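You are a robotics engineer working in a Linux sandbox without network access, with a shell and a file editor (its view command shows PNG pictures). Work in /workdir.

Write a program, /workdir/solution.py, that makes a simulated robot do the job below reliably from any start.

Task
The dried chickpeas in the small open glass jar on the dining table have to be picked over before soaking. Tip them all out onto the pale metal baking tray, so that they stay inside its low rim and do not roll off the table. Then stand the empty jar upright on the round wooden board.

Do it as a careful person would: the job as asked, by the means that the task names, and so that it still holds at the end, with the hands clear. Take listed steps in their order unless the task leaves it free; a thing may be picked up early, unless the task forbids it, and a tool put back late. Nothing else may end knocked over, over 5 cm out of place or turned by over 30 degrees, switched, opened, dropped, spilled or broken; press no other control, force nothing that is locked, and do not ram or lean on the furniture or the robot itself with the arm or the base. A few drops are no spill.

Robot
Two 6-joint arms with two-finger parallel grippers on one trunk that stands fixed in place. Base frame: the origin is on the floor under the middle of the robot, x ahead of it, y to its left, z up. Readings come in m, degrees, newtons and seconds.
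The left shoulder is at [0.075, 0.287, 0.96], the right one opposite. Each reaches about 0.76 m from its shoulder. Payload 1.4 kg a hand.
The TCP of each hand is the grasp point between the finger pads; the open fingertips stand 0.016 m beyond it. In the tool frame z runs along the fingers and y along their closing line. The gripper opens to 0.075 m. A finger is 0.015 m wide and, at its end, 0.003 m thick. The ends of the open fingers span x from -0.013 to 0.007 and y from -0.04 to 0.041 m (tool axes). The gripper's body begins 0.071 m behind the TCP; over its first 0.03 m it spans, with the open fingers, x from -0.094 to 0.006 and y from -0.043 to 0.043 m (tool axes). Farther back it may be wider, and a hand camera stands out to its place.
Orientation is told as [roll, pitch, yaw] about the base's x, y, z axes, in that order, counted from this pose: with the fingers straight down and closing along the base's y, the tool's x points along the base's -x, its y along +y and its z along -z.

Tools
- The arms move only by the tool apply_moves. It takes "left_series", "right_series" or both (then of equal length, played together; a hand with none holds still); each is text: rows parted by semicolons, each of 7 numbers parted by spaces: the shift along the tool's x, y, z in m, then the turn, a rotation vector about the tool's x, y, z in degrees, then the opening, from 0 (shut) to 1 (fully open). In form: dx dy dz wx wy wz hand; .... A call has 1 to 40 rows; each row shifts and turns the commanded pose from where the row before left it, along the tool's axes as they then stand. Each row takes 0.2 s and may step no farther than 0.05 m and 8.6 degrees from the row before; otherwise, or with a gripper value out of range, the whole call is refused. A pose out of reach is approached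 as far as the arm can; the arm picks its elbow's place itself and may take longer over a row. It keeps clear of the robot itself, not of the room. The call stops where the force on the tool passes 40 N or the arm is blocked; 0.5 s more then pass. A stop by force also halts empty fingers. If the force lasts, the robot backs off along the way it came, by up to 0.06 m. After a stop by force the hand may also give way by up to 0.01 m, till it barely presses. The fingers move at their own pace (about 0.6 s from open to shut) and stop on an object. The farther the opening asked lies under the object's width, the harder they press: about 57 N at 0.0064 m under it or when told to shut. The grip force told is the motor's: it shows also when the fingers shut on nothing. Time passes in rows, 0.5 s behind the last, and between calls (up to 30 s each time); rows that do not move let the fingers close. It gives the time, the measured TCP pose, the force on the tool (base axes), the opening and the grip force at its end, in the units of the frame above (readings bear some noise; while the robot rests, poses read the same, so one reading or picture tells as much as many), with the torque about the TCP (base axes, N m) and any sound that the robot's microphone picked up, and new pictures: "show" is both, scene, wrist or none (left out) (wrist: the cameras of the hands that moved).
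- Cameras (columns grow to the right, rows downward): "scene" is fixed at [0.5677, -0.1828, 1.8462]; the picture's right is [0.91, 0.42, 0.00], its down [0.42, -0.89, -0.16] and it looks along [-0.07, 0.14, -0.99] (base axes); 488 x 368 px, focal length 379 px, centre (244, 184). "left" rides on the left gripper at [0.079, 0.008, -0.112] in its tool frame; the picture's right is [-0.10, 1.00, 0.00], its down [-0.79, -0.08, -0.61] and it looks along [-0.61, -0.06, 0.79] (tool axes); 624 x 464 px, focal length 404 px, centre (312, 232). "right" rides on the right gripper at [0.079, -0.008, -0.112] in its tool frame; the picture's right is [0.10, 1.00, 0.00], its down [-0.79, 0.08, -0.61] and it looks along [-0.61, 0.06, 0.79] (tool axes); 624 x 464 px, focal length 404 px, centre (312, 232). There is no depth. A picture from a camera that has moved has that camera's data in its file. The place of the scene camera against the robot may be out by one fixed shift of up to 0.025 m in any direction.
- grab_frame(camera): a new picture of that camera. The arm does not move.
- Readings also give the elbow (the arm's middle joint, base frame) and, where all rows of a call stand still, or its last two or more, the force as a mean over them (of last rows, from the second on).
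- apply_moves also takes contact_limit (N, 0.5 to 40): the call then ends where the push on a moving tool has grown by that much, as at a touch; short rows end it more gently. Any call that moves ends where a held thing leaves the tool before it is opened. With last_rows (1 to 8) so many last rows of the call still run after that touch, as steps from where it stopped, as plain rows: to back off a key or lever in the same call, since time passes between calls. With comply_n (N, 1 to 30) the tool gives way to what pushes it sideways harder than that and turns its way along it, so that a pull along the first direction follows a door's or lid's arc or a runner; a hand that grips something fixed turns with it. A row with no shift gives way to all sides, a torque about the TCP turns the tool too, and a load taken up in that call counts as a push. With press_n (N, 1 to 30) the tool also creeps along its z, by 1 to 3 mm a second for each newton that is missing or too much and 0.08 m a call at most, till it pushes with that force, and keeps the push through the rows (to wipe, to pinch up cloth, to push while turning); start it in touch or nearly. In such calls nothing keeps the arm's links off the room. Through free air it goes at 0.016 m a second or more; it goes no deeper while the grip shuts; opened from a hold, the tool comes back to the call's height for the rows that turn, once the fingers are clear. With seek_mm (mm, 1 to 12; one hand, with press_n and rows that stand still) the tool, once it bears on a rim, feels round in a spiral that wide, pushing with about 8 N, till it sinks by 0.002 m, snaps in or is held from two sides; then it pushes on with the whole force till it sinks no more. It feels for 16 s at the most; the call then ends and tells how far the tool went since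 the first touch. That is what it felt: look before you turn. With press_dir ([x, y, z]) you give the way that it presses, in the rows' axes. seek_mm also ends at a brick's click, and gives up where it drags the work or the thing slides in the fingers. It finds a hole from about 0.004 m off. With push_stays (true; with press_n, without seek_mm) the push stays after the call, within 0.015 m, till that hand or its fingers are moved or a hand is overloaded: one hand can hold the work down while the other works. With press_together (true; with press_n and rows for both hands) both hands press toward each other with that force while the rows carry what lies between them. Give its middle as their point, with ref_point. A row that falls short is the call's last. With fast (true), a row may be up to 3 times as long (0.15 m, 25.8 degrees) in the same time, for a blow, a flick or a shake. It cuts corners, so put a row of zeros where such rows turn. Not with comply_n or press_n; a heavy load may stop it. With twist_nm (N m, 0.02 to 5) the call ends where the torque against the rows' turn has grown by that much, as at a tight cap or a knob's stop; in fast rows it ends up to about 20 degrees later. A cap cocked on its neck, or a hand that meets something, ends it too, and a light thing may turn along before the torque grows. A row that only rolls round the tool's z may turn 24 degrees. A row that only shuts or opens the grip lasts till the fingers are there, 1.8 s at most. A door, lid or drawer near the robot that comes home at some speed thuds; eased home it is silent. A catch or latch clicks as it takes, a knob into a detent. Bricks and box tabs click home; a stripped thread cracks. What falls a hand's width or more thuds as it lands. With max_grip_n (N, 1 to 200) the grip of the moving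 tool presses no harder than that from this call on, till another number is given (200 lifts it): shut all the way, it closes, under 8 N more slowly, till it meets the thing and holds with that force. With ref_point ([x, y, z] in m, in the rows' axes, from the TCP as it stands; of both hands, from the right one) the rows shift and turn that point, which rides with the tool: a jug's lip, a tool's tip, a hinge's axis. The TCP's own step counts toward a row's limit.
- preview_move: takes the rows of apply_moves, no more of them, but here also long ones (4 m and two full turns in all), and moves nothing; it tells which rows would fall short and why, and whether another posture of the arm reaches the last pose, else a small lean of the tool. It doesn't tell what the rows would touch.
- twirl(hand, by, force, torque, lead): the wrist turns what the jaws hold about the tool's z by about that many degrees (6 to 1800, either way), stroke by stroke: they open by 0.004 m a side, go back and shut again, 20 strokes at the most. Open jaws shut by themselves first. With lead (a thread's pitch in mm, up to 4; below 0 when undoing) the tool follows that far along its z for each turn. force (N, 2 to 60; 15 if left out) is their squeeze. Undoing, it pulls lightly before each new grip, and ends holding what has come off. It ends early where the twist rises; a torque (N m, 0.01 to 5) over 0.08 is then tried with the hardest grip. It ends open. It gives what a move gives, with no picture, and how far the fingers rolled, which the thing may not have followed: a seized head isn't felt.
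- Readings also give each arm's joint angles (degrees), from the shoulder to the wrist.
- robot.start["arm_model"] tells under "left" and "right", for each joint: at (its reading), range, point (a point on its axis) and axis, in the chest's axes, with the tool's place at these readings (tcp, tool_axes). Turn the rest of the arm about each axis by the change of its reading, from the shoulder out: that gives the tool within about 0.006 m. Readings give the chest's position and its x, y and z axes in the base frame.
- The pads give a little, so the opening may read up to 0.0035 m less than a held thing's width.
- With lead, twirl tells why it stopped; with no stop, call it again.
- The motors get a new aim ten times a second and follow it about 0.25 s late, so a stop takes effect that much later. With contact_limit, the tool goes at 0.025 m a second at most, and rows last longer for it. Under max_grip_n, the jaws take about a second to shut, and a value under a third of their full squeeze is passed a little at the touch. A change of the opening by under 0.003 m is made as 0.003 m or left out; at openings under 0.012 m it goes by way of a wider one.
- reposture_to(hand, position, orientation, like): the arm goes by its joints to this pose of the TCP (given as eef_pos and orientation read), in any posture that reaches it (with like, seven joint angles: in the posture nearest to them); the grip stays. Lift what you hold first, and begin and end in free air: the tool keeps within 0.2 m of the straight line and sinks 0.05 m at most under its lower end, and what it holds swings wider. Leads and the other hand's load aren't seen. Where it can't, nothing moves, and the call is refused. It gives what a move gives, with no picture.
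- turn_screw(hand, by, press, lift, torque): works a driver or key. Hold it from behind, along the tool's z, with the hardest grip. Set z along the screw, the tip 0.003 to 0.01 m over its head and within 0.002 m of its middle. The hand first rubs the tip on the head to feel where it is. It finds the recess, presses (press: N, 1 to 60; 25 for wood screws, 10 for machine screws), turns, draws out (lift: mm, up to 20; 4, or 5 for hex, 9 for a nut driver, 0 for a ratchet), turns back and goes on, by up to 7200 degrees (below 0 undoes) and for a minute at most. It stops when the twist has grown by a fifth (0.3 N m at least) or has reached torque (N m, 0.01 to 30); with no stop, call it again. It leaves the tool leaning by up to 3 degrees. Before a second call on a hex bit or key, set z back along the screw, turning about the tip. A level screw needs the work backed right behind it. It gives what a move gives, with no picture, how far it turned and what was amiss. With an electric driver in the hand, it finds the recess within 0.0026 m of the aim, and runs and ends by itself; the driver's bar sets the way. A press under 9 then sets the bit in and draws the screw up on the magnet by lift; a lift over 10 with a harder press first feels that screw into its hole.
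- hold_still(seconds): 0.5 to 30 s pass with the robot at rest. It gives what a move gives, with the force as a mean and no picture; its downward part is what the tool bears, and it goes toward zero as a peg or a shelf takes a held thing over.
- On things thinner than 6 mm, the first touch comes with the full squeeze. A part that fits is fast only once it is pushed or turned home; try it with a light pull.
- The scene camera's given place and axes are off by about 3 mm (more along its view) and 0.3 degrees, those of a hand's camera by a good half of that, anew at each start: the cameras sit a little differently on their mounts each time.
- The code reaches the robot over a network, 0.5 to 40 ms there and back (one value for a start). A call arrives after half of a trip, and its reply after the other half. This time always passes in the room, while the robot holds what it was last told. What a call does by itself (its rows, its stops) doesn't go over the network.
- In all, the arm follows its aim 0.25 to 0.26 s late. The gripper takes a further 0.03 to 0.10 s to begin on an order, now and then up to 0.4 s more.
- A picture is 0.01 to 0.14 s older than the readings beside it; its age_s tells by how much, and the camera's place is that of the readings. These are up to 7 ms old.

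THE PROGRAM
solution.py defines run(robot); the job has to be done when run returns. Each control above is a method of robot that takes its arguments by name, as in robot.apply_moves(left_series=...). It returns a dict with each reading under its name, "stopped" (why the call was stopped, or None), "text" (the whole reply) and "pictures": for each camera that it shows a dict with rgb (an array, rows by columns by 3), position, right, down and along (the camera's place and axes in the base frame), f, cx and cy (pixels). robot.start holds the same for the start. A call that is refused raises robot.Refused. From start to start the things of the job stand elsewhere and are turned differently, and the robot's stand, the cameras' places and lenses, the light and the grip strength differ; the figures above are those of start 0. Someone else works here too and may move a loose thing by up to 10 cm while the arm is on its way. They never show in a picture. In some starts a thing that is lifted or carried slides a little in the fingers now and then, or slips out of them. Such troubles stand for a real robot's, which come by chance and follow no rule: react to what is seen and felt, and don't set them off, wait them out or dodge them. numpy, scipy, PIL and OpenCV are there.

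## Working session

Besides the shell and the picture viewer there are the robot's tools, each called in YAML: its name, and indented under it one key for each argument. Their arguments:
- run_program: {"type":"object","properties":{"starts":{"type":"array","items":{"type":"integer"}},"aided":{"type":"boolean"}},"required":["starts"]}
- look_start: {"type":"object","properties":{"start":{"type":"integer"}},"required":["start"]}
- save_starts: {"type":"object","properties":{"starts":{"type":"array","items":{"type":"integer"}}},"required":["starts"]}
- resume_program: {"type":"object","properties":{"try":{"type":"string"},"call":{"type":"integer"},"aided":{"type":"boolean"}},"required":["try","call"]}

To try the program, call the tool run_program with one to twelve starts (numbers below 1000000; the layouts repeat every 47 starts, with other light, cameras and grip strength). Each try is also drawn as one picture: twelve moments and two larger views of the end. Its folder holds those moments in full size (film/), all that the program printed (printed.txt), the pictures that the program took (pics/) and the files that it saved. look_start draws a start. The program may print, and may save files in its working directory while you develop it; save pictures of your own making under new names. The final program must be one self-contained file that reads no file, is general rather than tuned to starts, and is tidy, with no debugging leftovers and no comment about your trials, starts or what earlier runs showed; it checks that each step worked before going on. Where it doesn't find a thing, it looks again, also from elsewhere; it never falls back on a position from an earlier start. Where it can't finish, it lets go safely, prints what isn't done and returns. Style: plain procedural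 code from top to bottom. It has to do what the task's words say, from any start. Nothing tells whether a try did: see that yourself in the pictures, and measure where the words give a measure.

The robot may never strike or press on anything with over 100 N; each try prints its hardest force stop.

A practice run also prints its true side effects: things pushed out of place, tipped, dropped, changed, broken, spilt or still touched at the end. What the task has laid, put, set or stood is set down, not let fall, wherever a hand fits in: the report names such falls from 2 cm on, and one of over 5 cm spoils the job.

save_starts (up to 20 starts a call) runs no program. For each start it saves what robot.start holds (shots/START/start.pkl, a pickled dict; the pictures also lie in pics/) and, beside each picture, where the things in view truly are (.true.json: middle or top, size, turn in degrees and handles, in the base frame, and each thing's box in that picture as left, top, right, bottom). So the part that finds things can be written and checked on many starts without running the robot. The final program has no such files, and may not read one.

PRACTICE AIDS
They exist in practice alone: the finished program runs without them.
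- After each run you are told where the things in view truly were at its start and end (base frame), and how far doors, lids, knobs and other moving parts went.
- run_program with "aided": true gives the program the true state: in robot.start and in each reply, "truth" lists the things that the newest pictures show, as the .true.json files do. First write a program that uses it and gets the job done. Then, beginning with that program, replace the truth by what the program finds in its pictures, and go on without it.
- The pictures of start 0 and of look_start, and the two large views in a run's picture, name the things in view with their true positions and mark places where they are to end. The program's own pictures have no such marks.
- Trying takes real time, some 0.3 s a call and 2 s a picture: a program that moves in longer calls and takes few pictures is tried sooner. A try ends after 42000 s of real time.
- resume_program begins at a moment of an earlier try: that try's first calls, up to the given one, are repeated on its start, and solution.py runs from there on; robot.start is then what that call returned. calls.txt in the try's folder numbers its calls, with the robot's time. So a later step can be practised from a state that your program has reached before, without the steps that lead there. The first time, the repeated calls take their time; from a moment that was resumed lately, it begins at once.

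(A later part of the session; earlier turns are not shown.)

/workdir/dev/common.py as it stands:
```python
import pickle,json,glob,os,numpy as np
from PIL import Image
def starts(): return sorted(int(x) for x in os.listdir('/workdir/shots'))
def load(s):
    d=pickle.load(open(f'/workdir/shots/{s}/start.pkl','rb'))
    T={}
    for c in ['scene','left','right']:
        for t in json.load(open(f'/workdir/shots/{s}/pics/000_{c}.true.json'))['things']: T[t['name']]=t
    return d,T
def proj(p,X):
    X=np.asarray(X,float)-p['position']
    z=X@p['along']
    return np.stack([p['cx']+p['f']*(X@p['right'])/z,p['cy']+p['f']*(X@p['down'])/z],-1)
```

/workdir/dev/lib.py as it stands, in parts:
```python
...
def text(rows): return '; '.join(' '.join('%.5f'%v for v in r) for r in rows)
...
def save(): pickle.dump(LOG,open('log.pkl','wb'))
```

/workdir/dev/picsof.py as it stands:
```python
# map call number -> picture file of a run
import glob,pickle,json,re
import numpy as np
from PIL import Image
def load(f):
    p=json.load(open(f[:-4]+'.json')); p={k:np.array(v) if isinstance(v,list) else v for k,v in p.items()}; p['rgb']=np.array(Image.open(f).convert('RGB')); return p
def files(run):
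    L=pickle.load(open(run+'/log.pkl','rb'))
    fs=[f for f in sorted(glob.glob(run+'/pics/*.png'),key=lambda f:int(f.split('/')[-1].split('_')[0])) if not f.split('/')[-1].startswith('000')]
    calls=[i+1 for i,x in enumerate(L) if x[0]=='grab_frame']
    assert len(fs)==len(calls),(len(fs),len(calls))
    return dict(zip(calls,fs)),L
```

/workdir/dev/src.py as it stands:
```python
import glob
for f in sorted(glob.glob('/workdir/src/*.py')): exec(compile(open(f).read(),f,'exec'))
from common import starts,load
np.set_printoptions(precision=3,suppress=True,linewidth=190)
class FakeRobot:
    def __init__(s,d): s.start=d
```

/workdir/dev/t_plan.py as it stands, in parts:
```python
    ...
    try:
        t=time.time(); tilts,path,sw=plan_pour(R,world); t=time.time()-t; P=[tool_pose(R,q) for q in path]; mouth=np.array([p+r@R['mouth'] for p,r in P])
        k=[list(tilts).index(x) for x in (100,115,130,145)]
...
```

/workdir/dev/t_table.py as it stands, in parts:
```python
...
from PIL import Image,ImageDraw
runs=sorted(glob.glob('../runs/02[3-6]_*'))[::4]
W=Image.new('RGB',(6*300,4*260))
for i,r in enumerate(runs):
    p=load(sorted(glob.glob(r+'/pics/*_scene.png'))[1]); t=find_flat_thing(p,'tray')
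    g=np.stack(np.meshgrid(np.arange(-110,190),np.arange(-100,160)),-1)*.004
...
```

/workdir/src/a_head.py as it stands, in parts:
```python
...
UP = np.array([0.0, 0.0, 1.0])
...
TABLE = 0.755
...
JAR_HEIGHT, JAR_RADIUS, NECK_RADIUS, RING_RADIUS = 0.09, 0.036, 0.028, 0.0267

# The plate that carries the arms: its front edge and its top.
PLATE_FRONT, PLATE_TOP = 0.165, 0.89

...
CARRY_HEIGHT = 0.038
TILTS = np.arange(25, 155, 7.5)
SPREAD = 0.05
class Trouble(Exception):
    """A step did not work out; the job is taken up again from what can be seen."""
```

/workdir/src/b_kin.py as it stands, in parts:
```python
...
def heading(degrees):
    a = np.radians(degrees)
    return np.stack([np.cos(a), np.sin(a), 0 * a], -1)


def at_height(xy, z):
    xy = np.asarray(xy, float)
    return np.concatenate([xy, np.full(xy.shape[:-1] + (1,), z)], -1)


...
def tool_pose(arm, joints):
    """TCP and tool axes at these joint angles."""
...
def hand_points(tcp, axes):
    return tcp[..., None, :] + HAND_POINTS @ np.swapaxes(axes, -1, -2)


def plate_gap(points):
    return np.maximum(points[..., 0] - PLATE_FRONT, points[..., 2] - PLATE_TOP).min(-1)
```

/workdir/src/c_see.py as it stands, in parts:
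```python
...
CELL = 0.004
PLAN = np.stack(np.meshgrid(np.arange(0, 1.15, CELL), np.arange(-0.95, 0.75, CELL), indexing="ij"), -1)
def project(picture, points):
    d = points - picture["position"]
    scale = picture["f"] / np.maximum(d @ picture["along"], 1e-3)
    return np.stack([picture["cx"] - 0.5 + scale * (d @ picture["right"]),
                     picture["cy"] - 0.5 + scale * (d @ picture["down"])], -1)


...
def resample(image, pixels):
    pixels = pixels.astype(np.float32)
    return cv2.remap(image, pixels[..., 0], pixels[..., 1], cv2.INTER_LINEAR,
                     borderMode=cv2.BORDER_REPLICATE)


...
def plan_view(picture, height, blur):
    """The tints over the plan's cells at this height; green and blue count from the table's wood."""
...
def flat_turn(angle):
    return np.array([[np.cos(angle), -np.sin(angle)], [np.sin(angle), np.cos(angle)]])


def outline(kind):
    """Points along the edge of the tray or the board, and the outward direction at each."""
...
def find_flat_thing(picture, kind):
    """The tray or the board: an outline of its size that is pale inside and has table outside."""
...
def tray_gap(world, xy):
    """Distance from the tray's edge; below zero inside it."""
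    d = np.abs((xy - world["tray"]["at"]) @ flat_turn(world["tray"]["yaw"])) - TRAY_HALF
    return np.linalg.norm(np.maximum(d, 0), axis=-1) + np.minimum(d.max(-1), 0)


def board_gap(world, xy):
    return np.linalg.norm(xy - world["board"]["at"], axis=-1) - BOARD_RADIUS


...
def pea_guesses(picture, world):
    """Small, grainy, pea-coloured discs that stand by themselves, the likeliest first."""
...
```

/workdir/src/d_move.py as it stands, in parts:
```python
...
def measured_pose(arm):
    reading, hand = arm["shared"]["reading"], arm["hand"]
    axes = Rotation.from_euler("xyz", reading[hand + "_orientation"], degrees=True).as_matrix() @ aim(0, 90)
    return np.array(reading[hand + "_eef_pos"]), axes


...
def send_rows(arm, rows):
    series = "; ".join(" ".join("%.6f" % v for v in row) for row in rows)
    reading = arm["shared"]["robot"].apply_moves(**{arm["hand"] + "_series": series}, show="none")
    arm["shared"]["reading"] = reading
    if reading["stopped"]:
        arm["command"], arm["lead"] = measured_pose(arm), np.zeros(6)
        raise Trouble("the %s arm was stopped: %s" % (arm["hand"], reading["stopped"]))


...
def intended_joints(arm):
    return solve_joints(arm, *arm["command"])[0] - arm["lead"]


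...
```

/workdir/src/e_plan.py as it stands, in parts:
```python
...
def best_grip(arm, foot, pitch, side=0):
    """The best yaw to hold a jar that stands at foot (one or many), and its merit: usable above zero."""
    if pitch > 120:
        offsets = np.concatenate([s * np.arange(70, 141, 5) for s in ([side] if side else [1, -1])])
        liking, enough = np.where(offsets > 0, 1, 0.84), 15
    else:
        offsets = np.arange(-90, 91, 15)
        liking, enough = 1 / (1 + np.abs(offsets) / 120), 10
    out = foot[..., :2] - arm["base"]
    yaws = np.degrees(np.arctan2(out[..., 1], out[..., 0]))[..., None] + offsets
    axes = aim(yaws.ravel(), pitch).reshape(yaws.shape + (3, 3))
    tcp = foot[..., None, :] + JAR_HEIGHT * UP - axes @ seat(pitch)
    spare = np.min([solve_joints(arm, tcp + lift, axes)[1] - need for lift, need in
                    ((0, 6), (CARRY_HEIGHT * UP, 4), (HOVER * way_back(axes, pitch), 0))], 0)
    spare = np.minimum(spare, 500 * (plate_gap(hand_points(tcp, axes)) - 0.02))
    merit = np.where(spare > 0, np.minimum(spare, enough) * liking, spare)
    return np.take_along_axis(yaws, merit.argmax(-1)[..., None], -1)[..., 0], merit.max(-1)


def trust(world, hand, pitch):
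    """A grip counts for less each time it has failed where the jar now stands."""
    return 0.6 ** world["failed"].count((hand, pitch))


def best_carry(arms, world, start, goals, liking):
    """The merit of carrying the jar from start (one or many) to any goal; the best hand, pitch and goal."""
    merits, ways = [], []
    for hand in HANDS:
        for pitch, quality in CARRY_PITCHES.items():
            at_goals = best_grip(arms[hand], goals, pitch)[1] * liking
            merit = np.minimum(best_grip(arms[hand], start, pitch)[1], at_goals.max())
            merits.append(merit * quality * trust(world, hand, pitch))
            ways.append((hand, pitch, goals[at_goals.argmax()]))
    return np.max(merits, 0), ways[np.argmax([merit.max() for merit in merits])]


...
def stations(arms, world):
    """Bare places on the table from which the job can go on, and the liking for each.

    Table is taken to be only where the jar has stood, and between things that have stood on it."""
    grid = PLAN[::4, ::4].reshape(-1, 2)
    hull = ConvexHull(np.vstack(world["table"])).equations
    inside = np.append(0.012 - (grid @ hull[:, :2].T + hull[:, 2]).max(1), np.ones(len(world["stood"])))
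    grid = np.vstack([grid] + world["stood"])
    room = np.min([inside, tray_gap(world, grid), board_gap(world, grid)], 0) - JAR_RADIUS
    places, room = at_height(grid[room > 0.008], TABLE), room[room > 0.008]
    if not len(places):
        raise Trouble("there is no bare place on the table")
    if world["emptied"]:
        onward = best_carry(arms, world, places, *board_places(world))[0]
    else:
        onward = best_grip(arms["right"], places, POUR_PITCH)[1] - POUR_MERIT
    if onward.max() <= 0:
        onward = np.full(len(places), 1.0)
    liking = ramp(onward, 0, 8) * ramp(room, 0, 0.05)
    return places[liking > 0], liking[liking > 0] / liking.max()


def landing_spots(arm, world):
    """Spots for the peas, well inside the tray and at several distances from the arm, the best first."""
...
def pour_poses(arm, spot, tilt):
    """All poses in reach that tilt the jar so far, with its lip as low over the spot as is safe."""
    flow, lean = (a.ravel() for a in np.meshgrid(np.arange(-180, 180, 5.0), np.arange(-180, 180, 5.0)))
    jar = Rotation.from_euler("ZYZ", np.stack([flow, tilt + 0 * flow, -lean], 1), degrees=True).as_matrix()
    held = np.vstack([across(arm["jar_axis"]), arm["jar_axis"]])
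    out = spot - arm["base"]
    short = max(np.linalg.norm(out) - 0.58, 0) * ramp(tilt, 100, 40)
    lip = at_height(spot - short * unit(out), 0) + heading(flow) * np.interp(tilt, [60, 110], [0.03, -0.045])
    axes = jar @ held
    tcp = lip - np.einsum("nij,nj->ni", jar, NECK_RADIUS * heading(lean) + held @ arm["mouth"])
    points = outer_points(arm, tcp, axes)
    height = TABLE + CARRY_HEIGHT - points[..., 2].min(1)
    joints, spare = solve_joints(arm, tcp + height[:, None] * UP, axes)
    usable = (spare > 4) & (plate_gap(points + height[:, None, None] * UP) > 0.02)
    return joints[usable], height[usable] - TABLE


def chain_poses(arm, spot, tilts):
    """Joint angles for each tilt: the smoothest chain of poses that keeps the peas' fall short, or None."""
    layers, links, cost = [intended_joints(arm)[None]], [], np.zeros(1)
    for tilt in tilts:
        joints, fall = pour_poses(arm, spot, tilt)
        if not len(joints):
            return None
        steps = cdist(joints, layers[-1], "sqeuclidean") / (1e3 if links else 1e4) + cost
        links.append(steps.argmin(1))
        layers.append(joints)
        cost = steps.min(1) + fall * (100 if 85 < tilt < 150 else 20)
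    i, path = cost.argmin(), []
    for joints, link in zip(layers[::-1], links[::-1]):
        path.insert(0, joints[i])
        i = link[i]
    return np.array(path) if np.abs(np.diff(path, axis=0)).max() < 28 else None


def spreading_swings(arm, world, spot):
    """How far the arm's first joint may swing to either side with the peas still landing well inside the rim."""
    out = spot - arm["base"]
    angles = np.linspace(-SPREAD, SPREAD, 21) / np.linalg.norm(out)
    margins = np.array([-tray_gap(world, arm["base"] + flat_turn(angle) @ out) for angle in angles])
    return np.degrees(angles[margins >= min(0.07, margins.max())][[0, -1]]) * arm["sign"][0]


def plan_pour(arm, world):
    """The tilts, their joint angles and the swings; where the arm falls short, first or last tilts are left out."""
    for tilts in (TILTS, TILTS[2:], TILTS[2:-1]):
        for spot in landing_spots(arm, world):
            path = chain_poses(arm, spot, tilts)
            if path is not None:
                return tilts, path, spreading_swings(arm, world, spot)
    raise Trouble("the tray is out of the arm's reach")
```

View /workdir/pics/wood0.png

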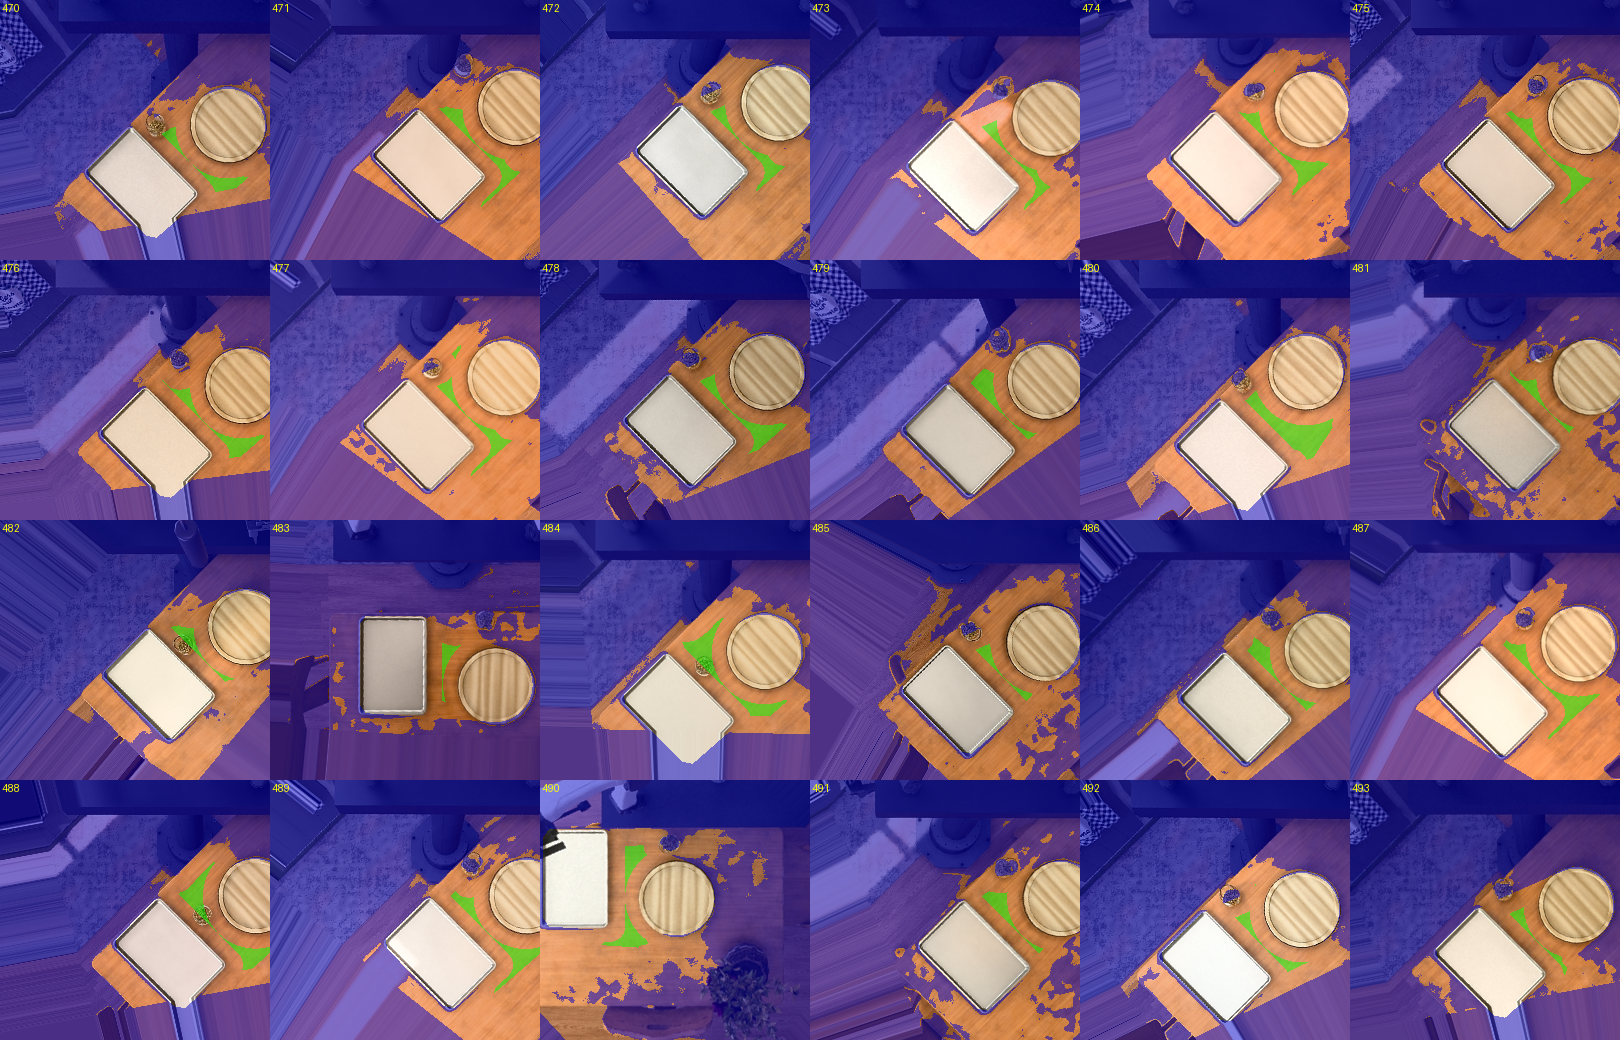

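View /workdir/pics/wood1.png

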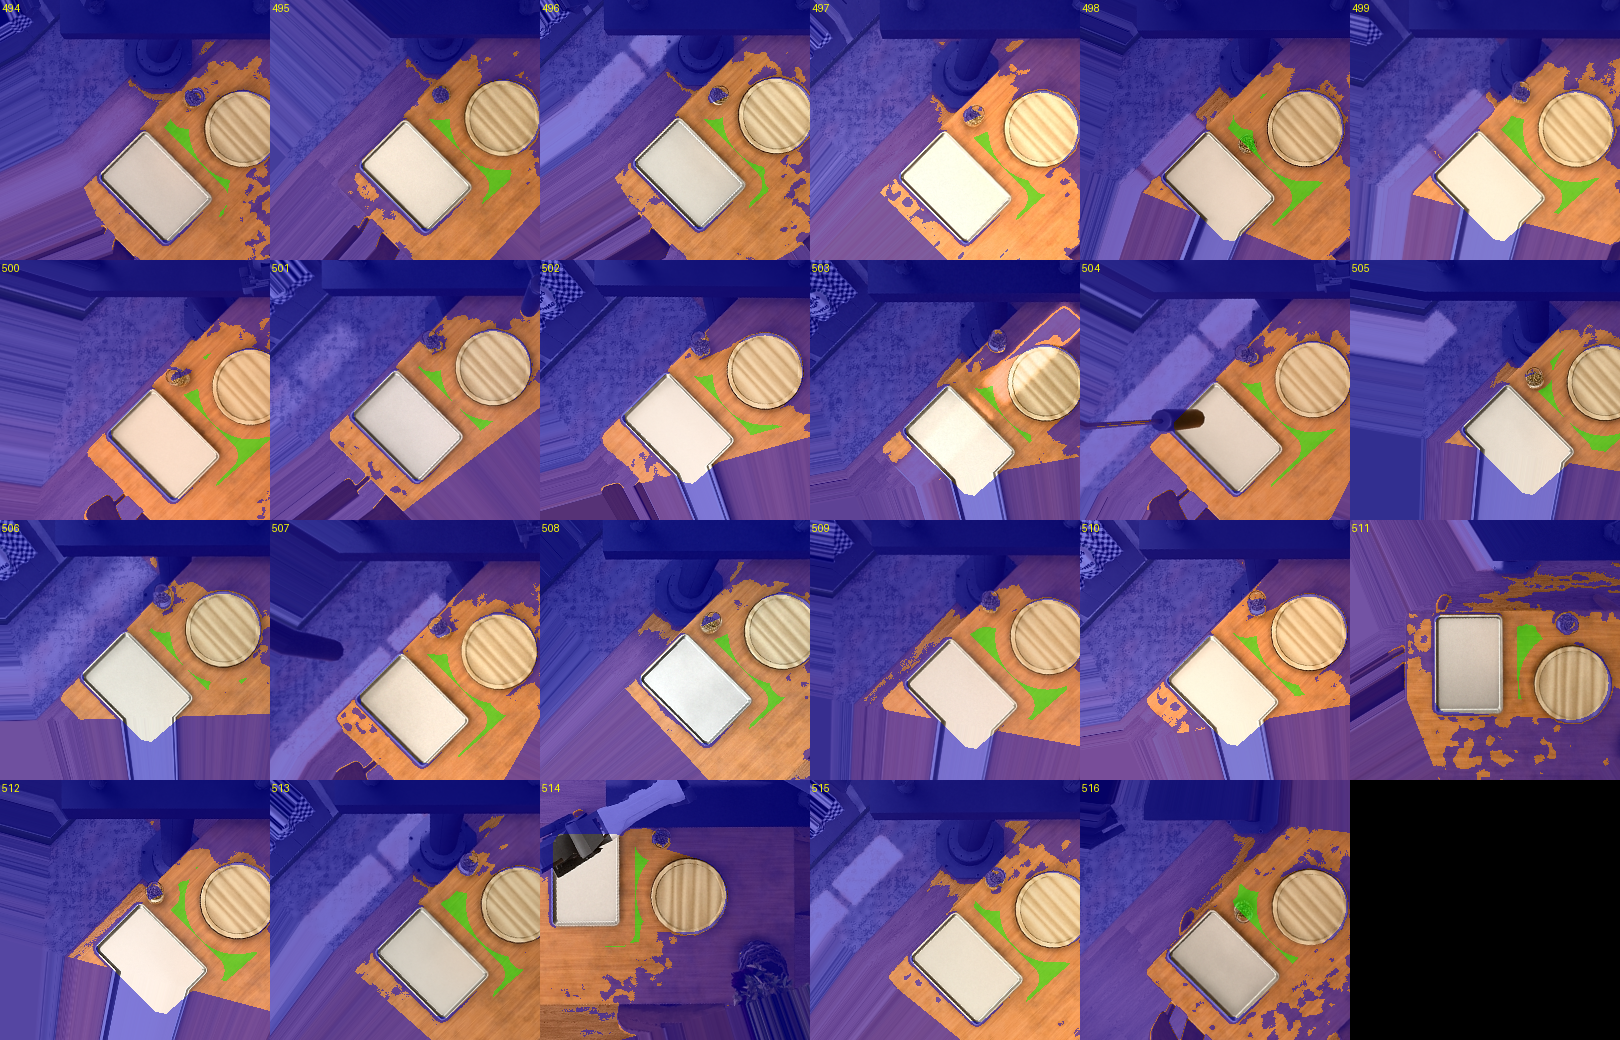

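```bash
cd /workdir/dev && cat > t_wood.py <<'E'
from src import *
from picsof import load as lp
import sys,glob,re
from PIL import Image,ImageDraw
runs=sorted(glob.glob('../runs/02[3-6]_*'))
def hull_gap(world,xy):
    hull = ConvexHull(np.vstack(world["table"])).equations
    return (xy @ hull[:, :2].T + hull[:, 2]).max(-1)
def edges(picture):
    green, blue, light, seen, _, _ = plan_view(picture, TABLE, 1.0)
    return np.hypot(np.hypot(*np.gradient(blue)),np.hypot(*np.gradient(light)))+~seen
part=int(sys.argv[1]); runs=runs[part*24:part*24+24]
W=Image.new('RGB',(6*270,4*260))
for i,r in enumerate(runs):
    p=lp(sorted(glob.glob(r+'/pics/*_scene.png'))[1]); world={k:find_flat_thing(p,k) for k in('tray','board')}
    world['table']=[outline(k)[0]@flat_turn(world[k]['yaw']).T+world[k]['at'] for k in('tray','board')]
    jar=pea_guesses(p,world)[0]
    world['table'].append(jar+JAR_RADIUS*heading(np.arange(0,360,30))[:,:2])
    e=edges(p); hg=hull_gap(world,PLAN)
    ok=(e<0.03)|(hg<0.012)
    room=cv2.distanceTransform(ok.astype(np.uint8),cv2.DIST_L2,5)*CELL
    rgb=resample(p['rgb'],project(p,at_height(PLAN,TABLE))).astype(float)
    rgb[~ok]=rgb[~ok]*.5+[0,0,120]
    st=(room>0.07)&(hg<0.04)&(np.minimum(tray_gap(world, PLAN), board_gap(world, PLAN)) > 0.06)
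    rgb[st]=rgb[st]*.5+[0,128,0]
    im=Image.fromarray(rgb[:260,60:330].astype(np.uint8)); ImageDraw.Draw(im).text((2,2),r[-3:],fill=(255,255,0))
    W.paste(im,(i%6*270,i//6*260))
W.save('../pics/wood%d.png'%part)
E
python3 t_wood.py 0 & python3 t_wood.py 1; wait
```

```text
(no output)
```

View /workdir/pics/wood0.png

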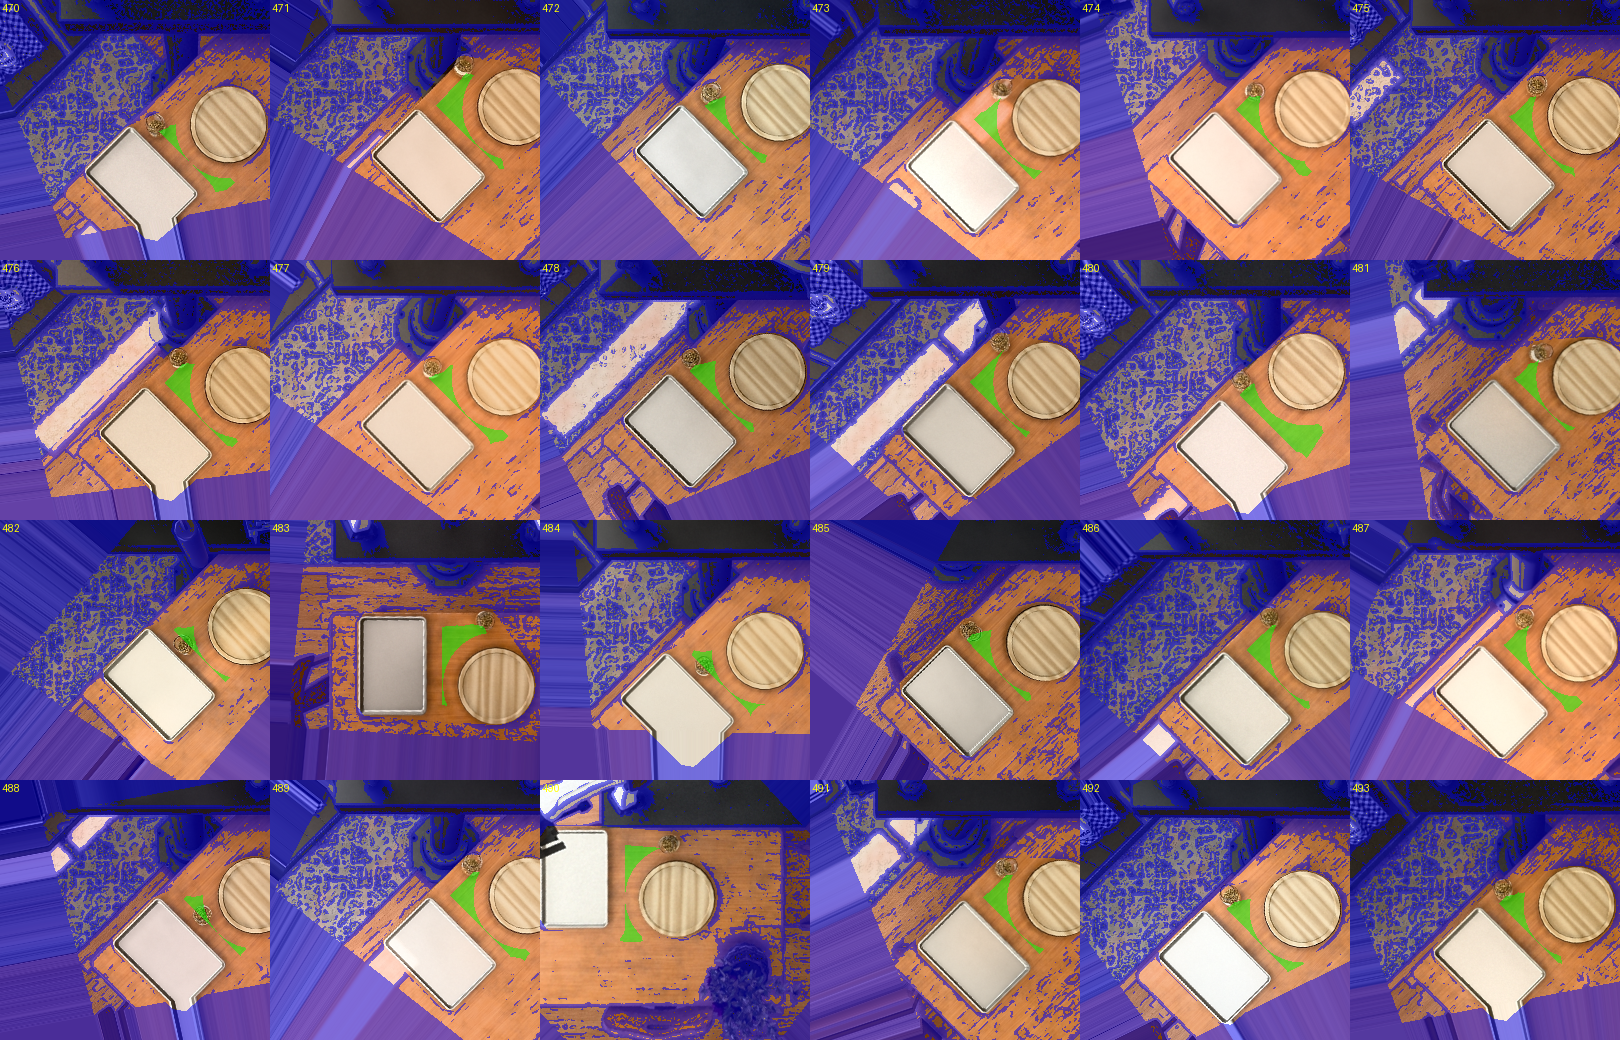

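View /workdir/pics/wood1.png

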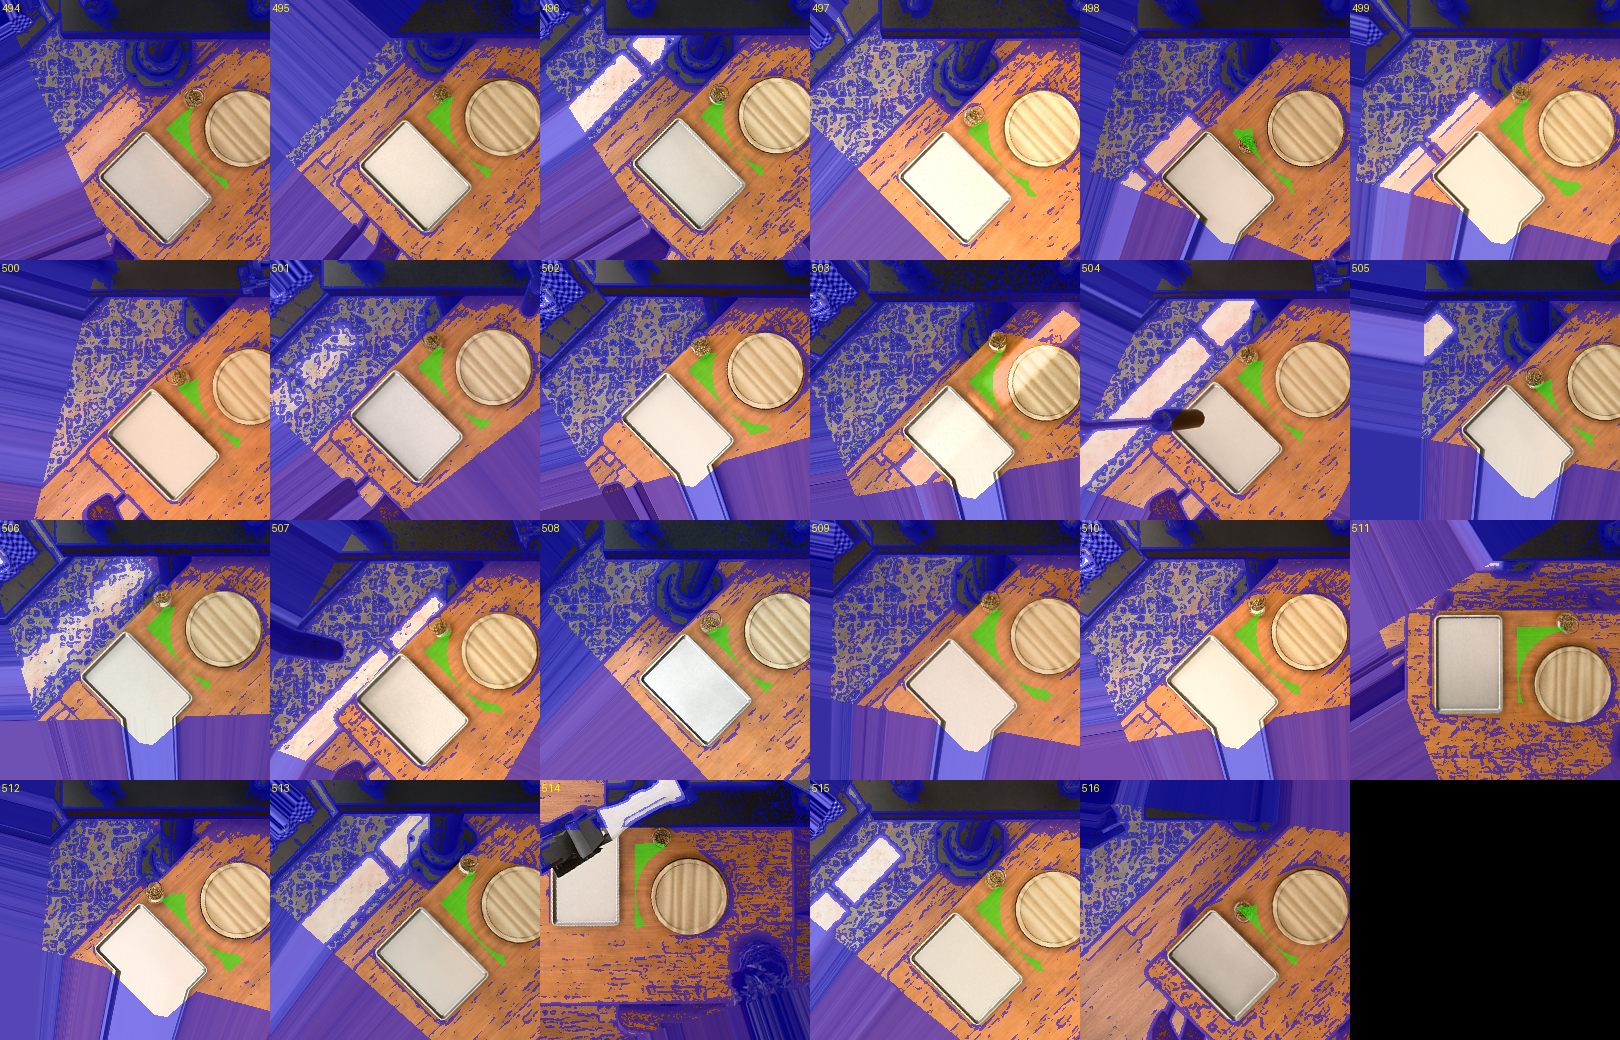

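```bash
cd /workdir && cp -r src src_v2 && python3 - <<'E'
import re
def sub(f,a,b,n=1):
    s=open(f).read(); assert s.count(a)>=1,(f,a); 
    if n==1: assert s.count(a)==1,(f,a,s.count(a))
    open(f,'w').write(s.replace(a,b))
# A
sub('src/a_head.py','''# The plate that carries the arms: its front edge and its top.
PLATE_FRONT, PLATE_TOP = 0.165, 0.89''','''# The plate that carries the arms: its front edge and its top; and the radius of an arm's base on it.
PLATE_FRONT, PLATE_TOP, BASE_RADIUS = 0.165, 0.89, 0.06''')
sub('src/a_head.py','TILTS = np.arange(25, 155, 7.5)','TILTS = np.arange(2.5, 155, 7.5)')
sub('src/b_kin.py','''def plate_gap(points):
    return np.maximum(points[..., 0] - PLATE_FRONT, points[..., 2] - PLATE_TOP).min(-1)
''','''def body_gap(arm, points):
    """How far these points keep from the robot's plate and from the arm's base."""
    plate = np.maximum(points[..., 0] - PLATE_FRONT, points[..., 2] - PLATE_TOP)
    return np.minimum(plate, np.linalg.norm(points[..., :2] - arm["base"], axis=-1) - BASE_RADIUS).min(-1)
''')
sub('src/e_plan.py','(plate_gap(hand_points(tcp, axes)) - 0.02)','(body_gap(arm, hand_points(tcp, axes)) - 0.02)')
sub('src/e_plan.py','(plate_gap(points + height[:, None, None] * UP) > 0.02)','(body_gap(arm, points + height[:, None, None] * UP) > 0.02)')
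sub('src/d_move.py','''    if reading["stopped"]:
        arm["command"], arm["lead"] = measured_pose(arm), np.zeros(6)
        raise Trouble("the %s arm was stopped: %s" % (arm["hand"], reading["stopped"]))''','''    if reading["stopped"] or "out of reach" in reading["text"]:
        arm["command"], arm["lead"] = measured_pose(arm), np.zeros(6)
        raise Trouble("the %s arm was stopped: %s" % (arm["hand"], reading["stopped"] or "out of reach"))''')
# stations, trust
sub('src/e_plan.py','inside = np.append(0.012 - (grid','inside = np.append(0.035 - (grid')
sub('src/e_plan.py','''def trust(world, hand, pitch):
    """A grip counts for less each time it has failed where the jar now stands."""
    return 0.6 ** world["failed"].count((hand, pitch))
''','''def failures(world, place, grip=None):
    """How often this grip, or any, has been tried in vain at this place (one or many)."""
    return sum(np.linalg.norm(place[..., :2] - xy, axis=-1) < 0.035
               for xy, tried in world["failed"] if grip in (None, tried))


def trust(world, place, grip):
    return 0.6 ** failures(world, place, grip)
''')
sub('src/e_plan.py','merits.append(merit * quality * trust(world, hand, pitch))','merits.append(np.where(merit > 0, merit * quality * trust(world, start, (hand, pitch)), merit))')
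sub('src/e_plan.py','''/ (1e3 if links else 1e4) + cost''','''/ 1e3 + cost''')
sub('src/e_plan.py','''    """The tilts, their joint angles and the swings; where the arm falls short, first or last tilts are left out."""
    for tilts in (TILTS, TILTS[2:], TILTS[2:-1]):
        for spot in landing_spots(arm, world):
            path = chain_poses(arm, spot, tilts)
            if path is not None:
                return tilts, path, spreading_swings(arm, world, spot)''','''    """The spot, the tilts and their joint angles; where the arm falls short, first or last tilts are left out."""
    spots = landing_spots(arm, world)
    for spot, tilts in [(spots[0], TILTS)] + [(s, t) for t in (TILTS[3:], TILTS[5:], TILTS[5:-1]) for s in spots]:
        path = chain_poses(arm, spot, tilts)
        if path is not None:
            return spot, tilts, path''')
E
cd dev && python3 - <<'E'
s=open('t_plan.py').read()
s=s.replace("tilts,path,sw=plan_pour(R,world);","spot,tilts,path=plan_pour(R,world); sw=spreading_swings(R,world,spot); q0=intended_joints(R); tl=max(np.degrees(np.arccos((tool_pose(R,q0+(path[0]-q0)*a)[1]@R['jar_axis'])[2])) for a in np.linspace(0,1,11)); msg+=' carrytilt %.0f m0 %.3f'%(tl,-tray_gap(world,tool_pose(R,path[0])[0][:2]));")
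open('t_plan.py','w').write(s)
E
timeout 560 python3 t_plan.py
```

```text
 0 pour 134 m 15.0 carrytilt nan m0 0.079 | T 2-152 sw [-4.6  4.6] margin 0.127 fall [ 68.  63.  87. 117.] step 14 first 19 | st [ 0.512 -0.038] room 0.055 carry 5.5 left 60.0 off 0.00 0.7s
 1 pour -47 m 12.6 carrytilt nan m0 0.097 | T 2-152 sw [-4.6  4.6] margin 0.126 fall [ 68.  63.  87. 117.] step 14 first 35 | st [0.352 0.026] room 0.059 carry 10.0 left 80.0 off 0.00 0.7s
 2 pour -66 m 12.6 carrytilt nan m0 0.117 | T 2-152 sw [-4.8  4.8] margin 0.112 fall [ 68.  63.  87. 117.] step 13 first 42 | st [ 0.384 -0.022] room 0.059 carry 10.0 left 80.0 off 0.00 0.7s
 3 pour -58 m 12.6 carrytilt nan m0 0.094 | T 2-152 sw [-4.6  4.6] margin 0.125 fall [ 68.  63.  87. 117.] step 14 first 31 | st [ 0.432 -0.022] room 0.055 carry 8.5 left 70.0 off 0.00 0.7s
 4 pour -65 m 12.6 carrytilt nan m0 0.108 | T 2-152 sw [-4.7  4.7] margin 0.112 fall [ 68.  63.  87. 117.] step 14 first 42 | st [ 0.416 -0.07 ] room 0.060 carry 8.5 left 70.0 off 0.00 0.7s
 5 pour -57 m 12.6 carrytilt nan m0 0.093 | T 2-152 sw [-4.6  4.6] margin 0.125 fall [ 68.  63.  87. 117.] step 14 first 33 | st [0.416 0.01 ] room 0.058 carry 10.0 left 80.0 off 0.00 0.7s
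 6 pour 147 m 15.0 carrytilt 2 m0 0.063 | T 2-152 sw [-4.5  4.5] margin 0.113 fall [ 68.  63.  87. 117.] step 15 first 29 | st [0.432 0.026] room 0.078 carry 10.0 left 80.0 off 0.00 0.7s
 7 pour 137 m 15.0 carrytilt nan m0 0.098 | T 2-152 sw [-4.6  4.6] margin 0.123 fall [ 68.  63.  87. 117.] step 14 first 31 | st [ 0.448 -0.006] room 0.069 carry 8.5 left 70.0 off 0.00 0.7s
 8 pour 136 m 15.0 carrytilt nan m0 0.110 | T 2-152 sw [-4.6  4.6] margin 0.128 fall [ 68.  63.  87. 117.] step 14 first 42 | st [ 0.4   -0.054] room 0.072 carry 8.5 left 70.0 off 0.00 0.7s
 9 pour -52 m 12.6 carrytilt 2 m0 0.105 | T 2-152 sw [-4.6  4.6] margin 0.114 fall [ 68.  63.  87. 117.] step 14 first 34 | st [0.4  0.01] room 0.057 carry 10.0 left 80.0 off 0.00 0.7s
10 pour 133 m 15.0 carrytilt nan m0 0.042 | T 2-152 sw [-4.3  4.3] margin 0.114 fall [ 73.  63.  87. 117.] step 14 first 26 | st [ 0.464 -0.038] room 0.044 carry 8.5 left 70.0 off 0.00 0.7s
11 pour -59 m 12.6 carrytilt nan m0 0.094 | T 2-152 sw [-4.6  4.6] margin 0.119 fall [ 68.  63.  87. 117.] step 14 first 31 | st [ 0.432 -0.006] room 0.055 carry 10.0 left 80.0 off 0.00 0.7s
12 pour 146 m 6.1 carrytilt nan m0 0.117 | T 2-152 sw [-4.6  4.6] margin 0.125 fall [ 68.  63.  87. 117.] step 14 first 17 | st [0.448 0.026] room 0.051 carry 10.0 left 80.0 off 0.00 0.7s
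13 pour -57 m 12.6 carrytilt nan m0 0.134 | T 2-152 sw [-5.3  5.3] margin 0.124 fall [ 67.  63.  87. 117.] step 13 first 46 | st [ 0.416 -0.006] room 0.065 carry 4.2 left 60.0 off 0.04 0.7s
14 pour 142 m 4.1 carrytilt nan m0 0.068 | T 2-152 sw [-4.5  4.5] margin 0.117 fall [ 68.  63.  87. 117.] step 16 first 18 | st [ 0.528 -0.038] room 0.050 carry 5.3 left 60.0 off 0.00 0.7s
15 pour 138 m 15.0 carrytilt nan m0 0.101 | T 2-152 sw [-4.7  4.7] margin 0.115 fall [ 68.  63.  87. 117.] step 14 first 36 | st [ 0.432 -0.022] room 0.053 carry 8.5 left 70.0 off 0.00 0.7s
16 pour -57 m 12.6 carrytilt nan m0 0.074 | T 2-152 sw [-4.5  4.1] margin 0.127 fall [ 68.  63.  87. 117.] step 15 first 27 | st [0.432 0.042] room 0.055 carry 10.0 left 80.0 off 0.00 0.7s
17 pour 143 m 15.0 carrytilt 2 m0 0.084 | T 2-152 sw [-4.6  4.6] margin 0.118 fall [ 68.  63.  87. 117.] step 14 first 34 | st [ 0.448 -0.038] room 0.046 carry 8.5 left 70.0 off 0.00 0.7s
18 pour -82 m -15.8 MOVE 5.5 left 60.0 [0.48  0.058] m 13.8 carrytilt nan m0 0.091 | T 2-152 sw [-4.6  4.6] margin 0.124 fall [ 68.  63.  87. 117.] step 14 first 22 | st [0.48  0.058] room 0.052 carry 9.9 left 80.0 off 0.00 0.7s
19 pour -53 m 12.6 carrytilt nan m0 0.085 | T 2-152 sw [-4.7  4.7] margin 0.126 fall [ 68.  63.  87. 117.] step 14 first 28 | st [0.416 0.058] room 0.060 carry 10.0 left 80.0 off 0.00 0.7s
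20 pour -48 m 1.3 MOVE 8.3 right 90.0 [ 0.272 -0.374] m 13.9 carrytilt nan m0 0.112 | T 2-152 sw [-5.8  5.8] margin 0.091 fall [ 67.  63.  87. 117.] step 13 first 52 | st [ 0.272 -0.358] room 0.058 carry 8.9 right 80.0 off 0.00 0.7s
21 pour -53 m 12.6 carrytilt 3 m0 0.084 | T 2-152 sw [-4.6  4.6] margin 0.121 fall [ 68.  63.  87. 117.] step 14 first 29 | st [0.384 0.074] room 0.064 carry 10.0 left 80.0 off 0.00 0.7s
22 pour 133 m 15.0 carrytilt 2 m0 0.098 | T 2-152 sw [-4.7  4.7] margin 0.120 fall [ 68.  63.  87. 117.] step 14 first 29 | st [ 0.464 -0.038] room 0.050 carry 8.5 left 70.0 off 0.00 0.7s
23 pour 133 m 15.0 carrytilt 2 m0 0.085 | T 2-152 sw [-4.6  4.6] margin 0.127 fall [ 68.  63.  87. 117.] step 14 first 33 | st [ 0.464 -0.038] room 0.046 carry 8.5 left 70.0 off 0.00 0.7s
24 pour -57 m 12.6 carrytilt nan m0 0.063 | T 2-152 sw [-4.4  4.4] margin 0.124 fall [ 71.  63.  87. 117.] step 13 first 29 | st [0.464 0.026] room 0.059 carry 8.6 left 80.0 off 0.00 0.7s
25 pour -63 m 12.6 carrytilt nan m0 0.096 | T 2-152 sw [-4.6  4.6] margin 0.117 fall [ 68.  63.  87. 117.] step 14 first 38 | st [ 0.4   -0.006] room 0.063 carry 10.0 left 80.0 off 0.00 0.7s
26 pour -63 m 12.6 carrytilt 3 m0 0.095 | T 2-152 sw [-4.6  4.6] margin 0.112 fall [ 68.  63.  87. 117.] step 14 first 35 | st [ 0.448 -0.038] room 0.078 carry 8.5 left 70.0 off 0.00 0.7s
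27 pour 134 m 15.0 carrytilt nan m0 0.070 | T 2-152 sw [-4.5  4.5] margin 0.114 fall [ 68.  63.  87. 117.] step 16 first 32 | st [ 0.464 -0.038] room 0.049 carry 8.5 left 70.0 off 0.00 0.7s
28 pour 143 m 3.8 MOVE 3.4 right 60.0 [ 0.528 -0.054] m 15.0 carrytilt nan m0 0.071 | T 2-152 sw [-4.6  4.6] margin 0.116 fall [ 68.  63.  87. 117.] step 14 first 21 | st [ 0.512 -0.038] room 0.042 carry 5.5 left 60.0 off 0.00 0.7s
29 pour -63 m 12.6 carrytilt 3 m0 0.076 | T 2-152 sw [-4.5  4.5] margin 0.117 fall [ 68.  63.  87. 117.] step 14 first 37 | st [ 0.4   -0.022] room 0.074 carry 10.0 left 80.0 off 0.00 0.7s
30 pour 140 m 15.0 carrytilt 3 m0 0.053 | T 2-152 sw [-4.4  4.4] margin 0.114 fall [ 73.  63.  87. 117.] step 13 first 24 | st [0.496 0.01 ] room 0.073 carry 8.5 left 70.0 off 0.00 0.7s
31 pour -62 m 12.6 carrytilt 2 m0 0.116 | T 2-152 sw [-4.7  4.7] margin 0.104 fall [ 68.  63.  87. 117.] step 14 first 49 | st [ 0.368 -0.038] room 0.057 carry 10.0 left 80.0 off 0.00 0.7s
32 pour -64 m 12.6 carrytilt 3 m0 0.104 | T 2-152 sw [-4.6  4.6] margin 0.114 fall [ 68.  63.  87. 117.] step 14 first 45 | st [ 0.368 -0.038] room 0.079 carry 10.0 left 80.0 off 0.00 0.7s
33 pour -52 m 12.6 carrytilt nan m0 0.098 | T 2-152 sw [-4.6  4.6] margin 0.112 fall [ 68.  63.  87. 117.] step 14 first 39 | st [0.384 0.01 ] room 0.051 carry 10.0 left 80.0 off 0.00 0.7s
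34 pour -64 m 12.6 carrytilt nan m0 0.093 | T 2-152 sw [-4.6  4.6] margin 0.117 fall [ 68.  63.  87. 117.] step 14 first 41 | st [ 0.4   -0.006] room 0.066 carry 10.0 left 80.0 off 0.00 0.7s
35 pour 149 m 15.0 carrytilt nan m0 0.074 | T 2-152 sw [-4.6  4.6] margin 0.116 fall [ 68.  63.  87. 117.] step 14 first 23 | st [0.48  0.042] room 0.059 carry 8.5 left 70.0 off 0.00 0.7s
36 pour -56 m 12.6 carrytilt nan m0 0.102 | T 2-152 sw [-4.6  4.6] margin 0.114 fall [ 68.  63.  87. 117.] step 14 first 54 | st [ 0.352 -0.038] room 0.051 carry 10.0 left 80.0 off 0.00 0.7s
37 pour 142 m 15.0 carrytilt nan m0 0.095 | T 2-152 sw [-4.6  4.6] margin 0.123 fall [ 68.  63.  87. 117.] step 14 first 33 | st [ 0.448 -0.054] room 0.054 carry 8.5 left 70.0 off 0.00 0.7s
38 pour 143 m 15.0 carrytilt 2 m0 0.111 | T 2-152 sw [-4.6  4.6] margin 0.120 fall [ 68.  63.  87. 117.] step 14 first 32 | st [0.416 0.01 ] room 0.063 carry 10.0 left 80.0 off 0.00 0.7s
39 pour -58 m 12.6 carrytilt 2 m0 0.097 | T 2-152 sw [-4.6  4.6] margin 0.121 fall [ 68.  63.  87. 117.] step 14 first 37 | st [0.368 0.01 ] room 0.081 carry 10.0 left 80.0 off 0.00 0.7s
40 pour -59 m 12.6 carrytilt nan m0 0.115 | T 2-152 sw [-4.7  4.7] margin 0.104 fall [ 68.  63.  87. 117.] step 14 first 43 | st [ 0.4  -0.07] room 0.066 carry 8.5 left 70.0 off 0.00 0.7s
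41 pour 168 m 4.4 carrytilt nan m0 0.134 | T 2-152 sw [-5.3  5.3] margin 0.118 fall [ 67.  63.  87. 117.] step 13 first 46 | st [ 0.432 -0.006] room 0.065 carry 4.2 left 60.0 off 0.04 0.7s
42 pour 133 m 15.0 carrytilt nan m0 0.102 | T 2-152 sw [-4.6  4.6] margin 0.117 fall [ 68.  63.  87. 117.] step 14 first 32 | st [ 0.448 -0.022] room 0.067 carry 8.5 left 70.0 off 0.00 0.8s
43 pour -54 m 12.6 carrytilt nan m0 0.072 | T 2-152 sw [-4.5  4.1] margin 0.128 fall [ 68.  63.  87. 117.] step 15 first 29 | st [0.4   0.058] room 0.052 carry 10.0 left 80.0 off 0.00 0.7s
44 pour -45 m -6.1 MOVE 4.1 right 105.0 [ 0.288 -0.31 ] m 14.0 carrytilt 3 m0 0.117 | T 2-152 sw [-6.4  6.4] margin 0.087 fall [ 67.  63.  87. 117.] step 15 first 50 | st [ 0.272 -0.31 ] room 0.054 carry 8.9 right 80.0 off 0.00 0.7s
45 pour -60 m 12.6 carrytilt nan m0 0.076 | T 2-152 sw [-4.6  4.6] margin 0.122 fall [ 68.  63.  87. 117.] step 14 first 32 | st [0.416 0.042] room 0.052 carry 10.0 left 80.0 off 0.00 0.7s
46 pour 137 m 15.0 carrytilt 2 m0 0.075 | T 2-152 sw [-4.6  4.1] margin 0.115 fall [ 68.  63.  87. 117.] step 14 first 19 | st [ 0.528 -0.022] room 0.048 carry 5.5 left 60.0 off 0.00 0.8s/workdir/dev/t_plan.py:18: RuntimeWarning: invalid value encountered in arccos
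  t=time.time(); spot,tilts,path=plan_pour(R,world); sw=spreading_swings(R,world,spot); q0=intended_joints(R); tl=max(np.degrees(np.arccos((tool_pose(R,q0+(path[0]-q0)*a)[1]@R['jar_axis'])[2])) for a in np.linspace(0,1,11)); msg+=' carrytilt %.0f m0 %.3f'%(tl,-tray_gap(world,tool_pose(R,path[0])[0][:2])); t=time.time()-t; P=[tool_pose(R,q) for q in path]; mouth=np.array([p+r@R['mouth'] for p,r in P])
```

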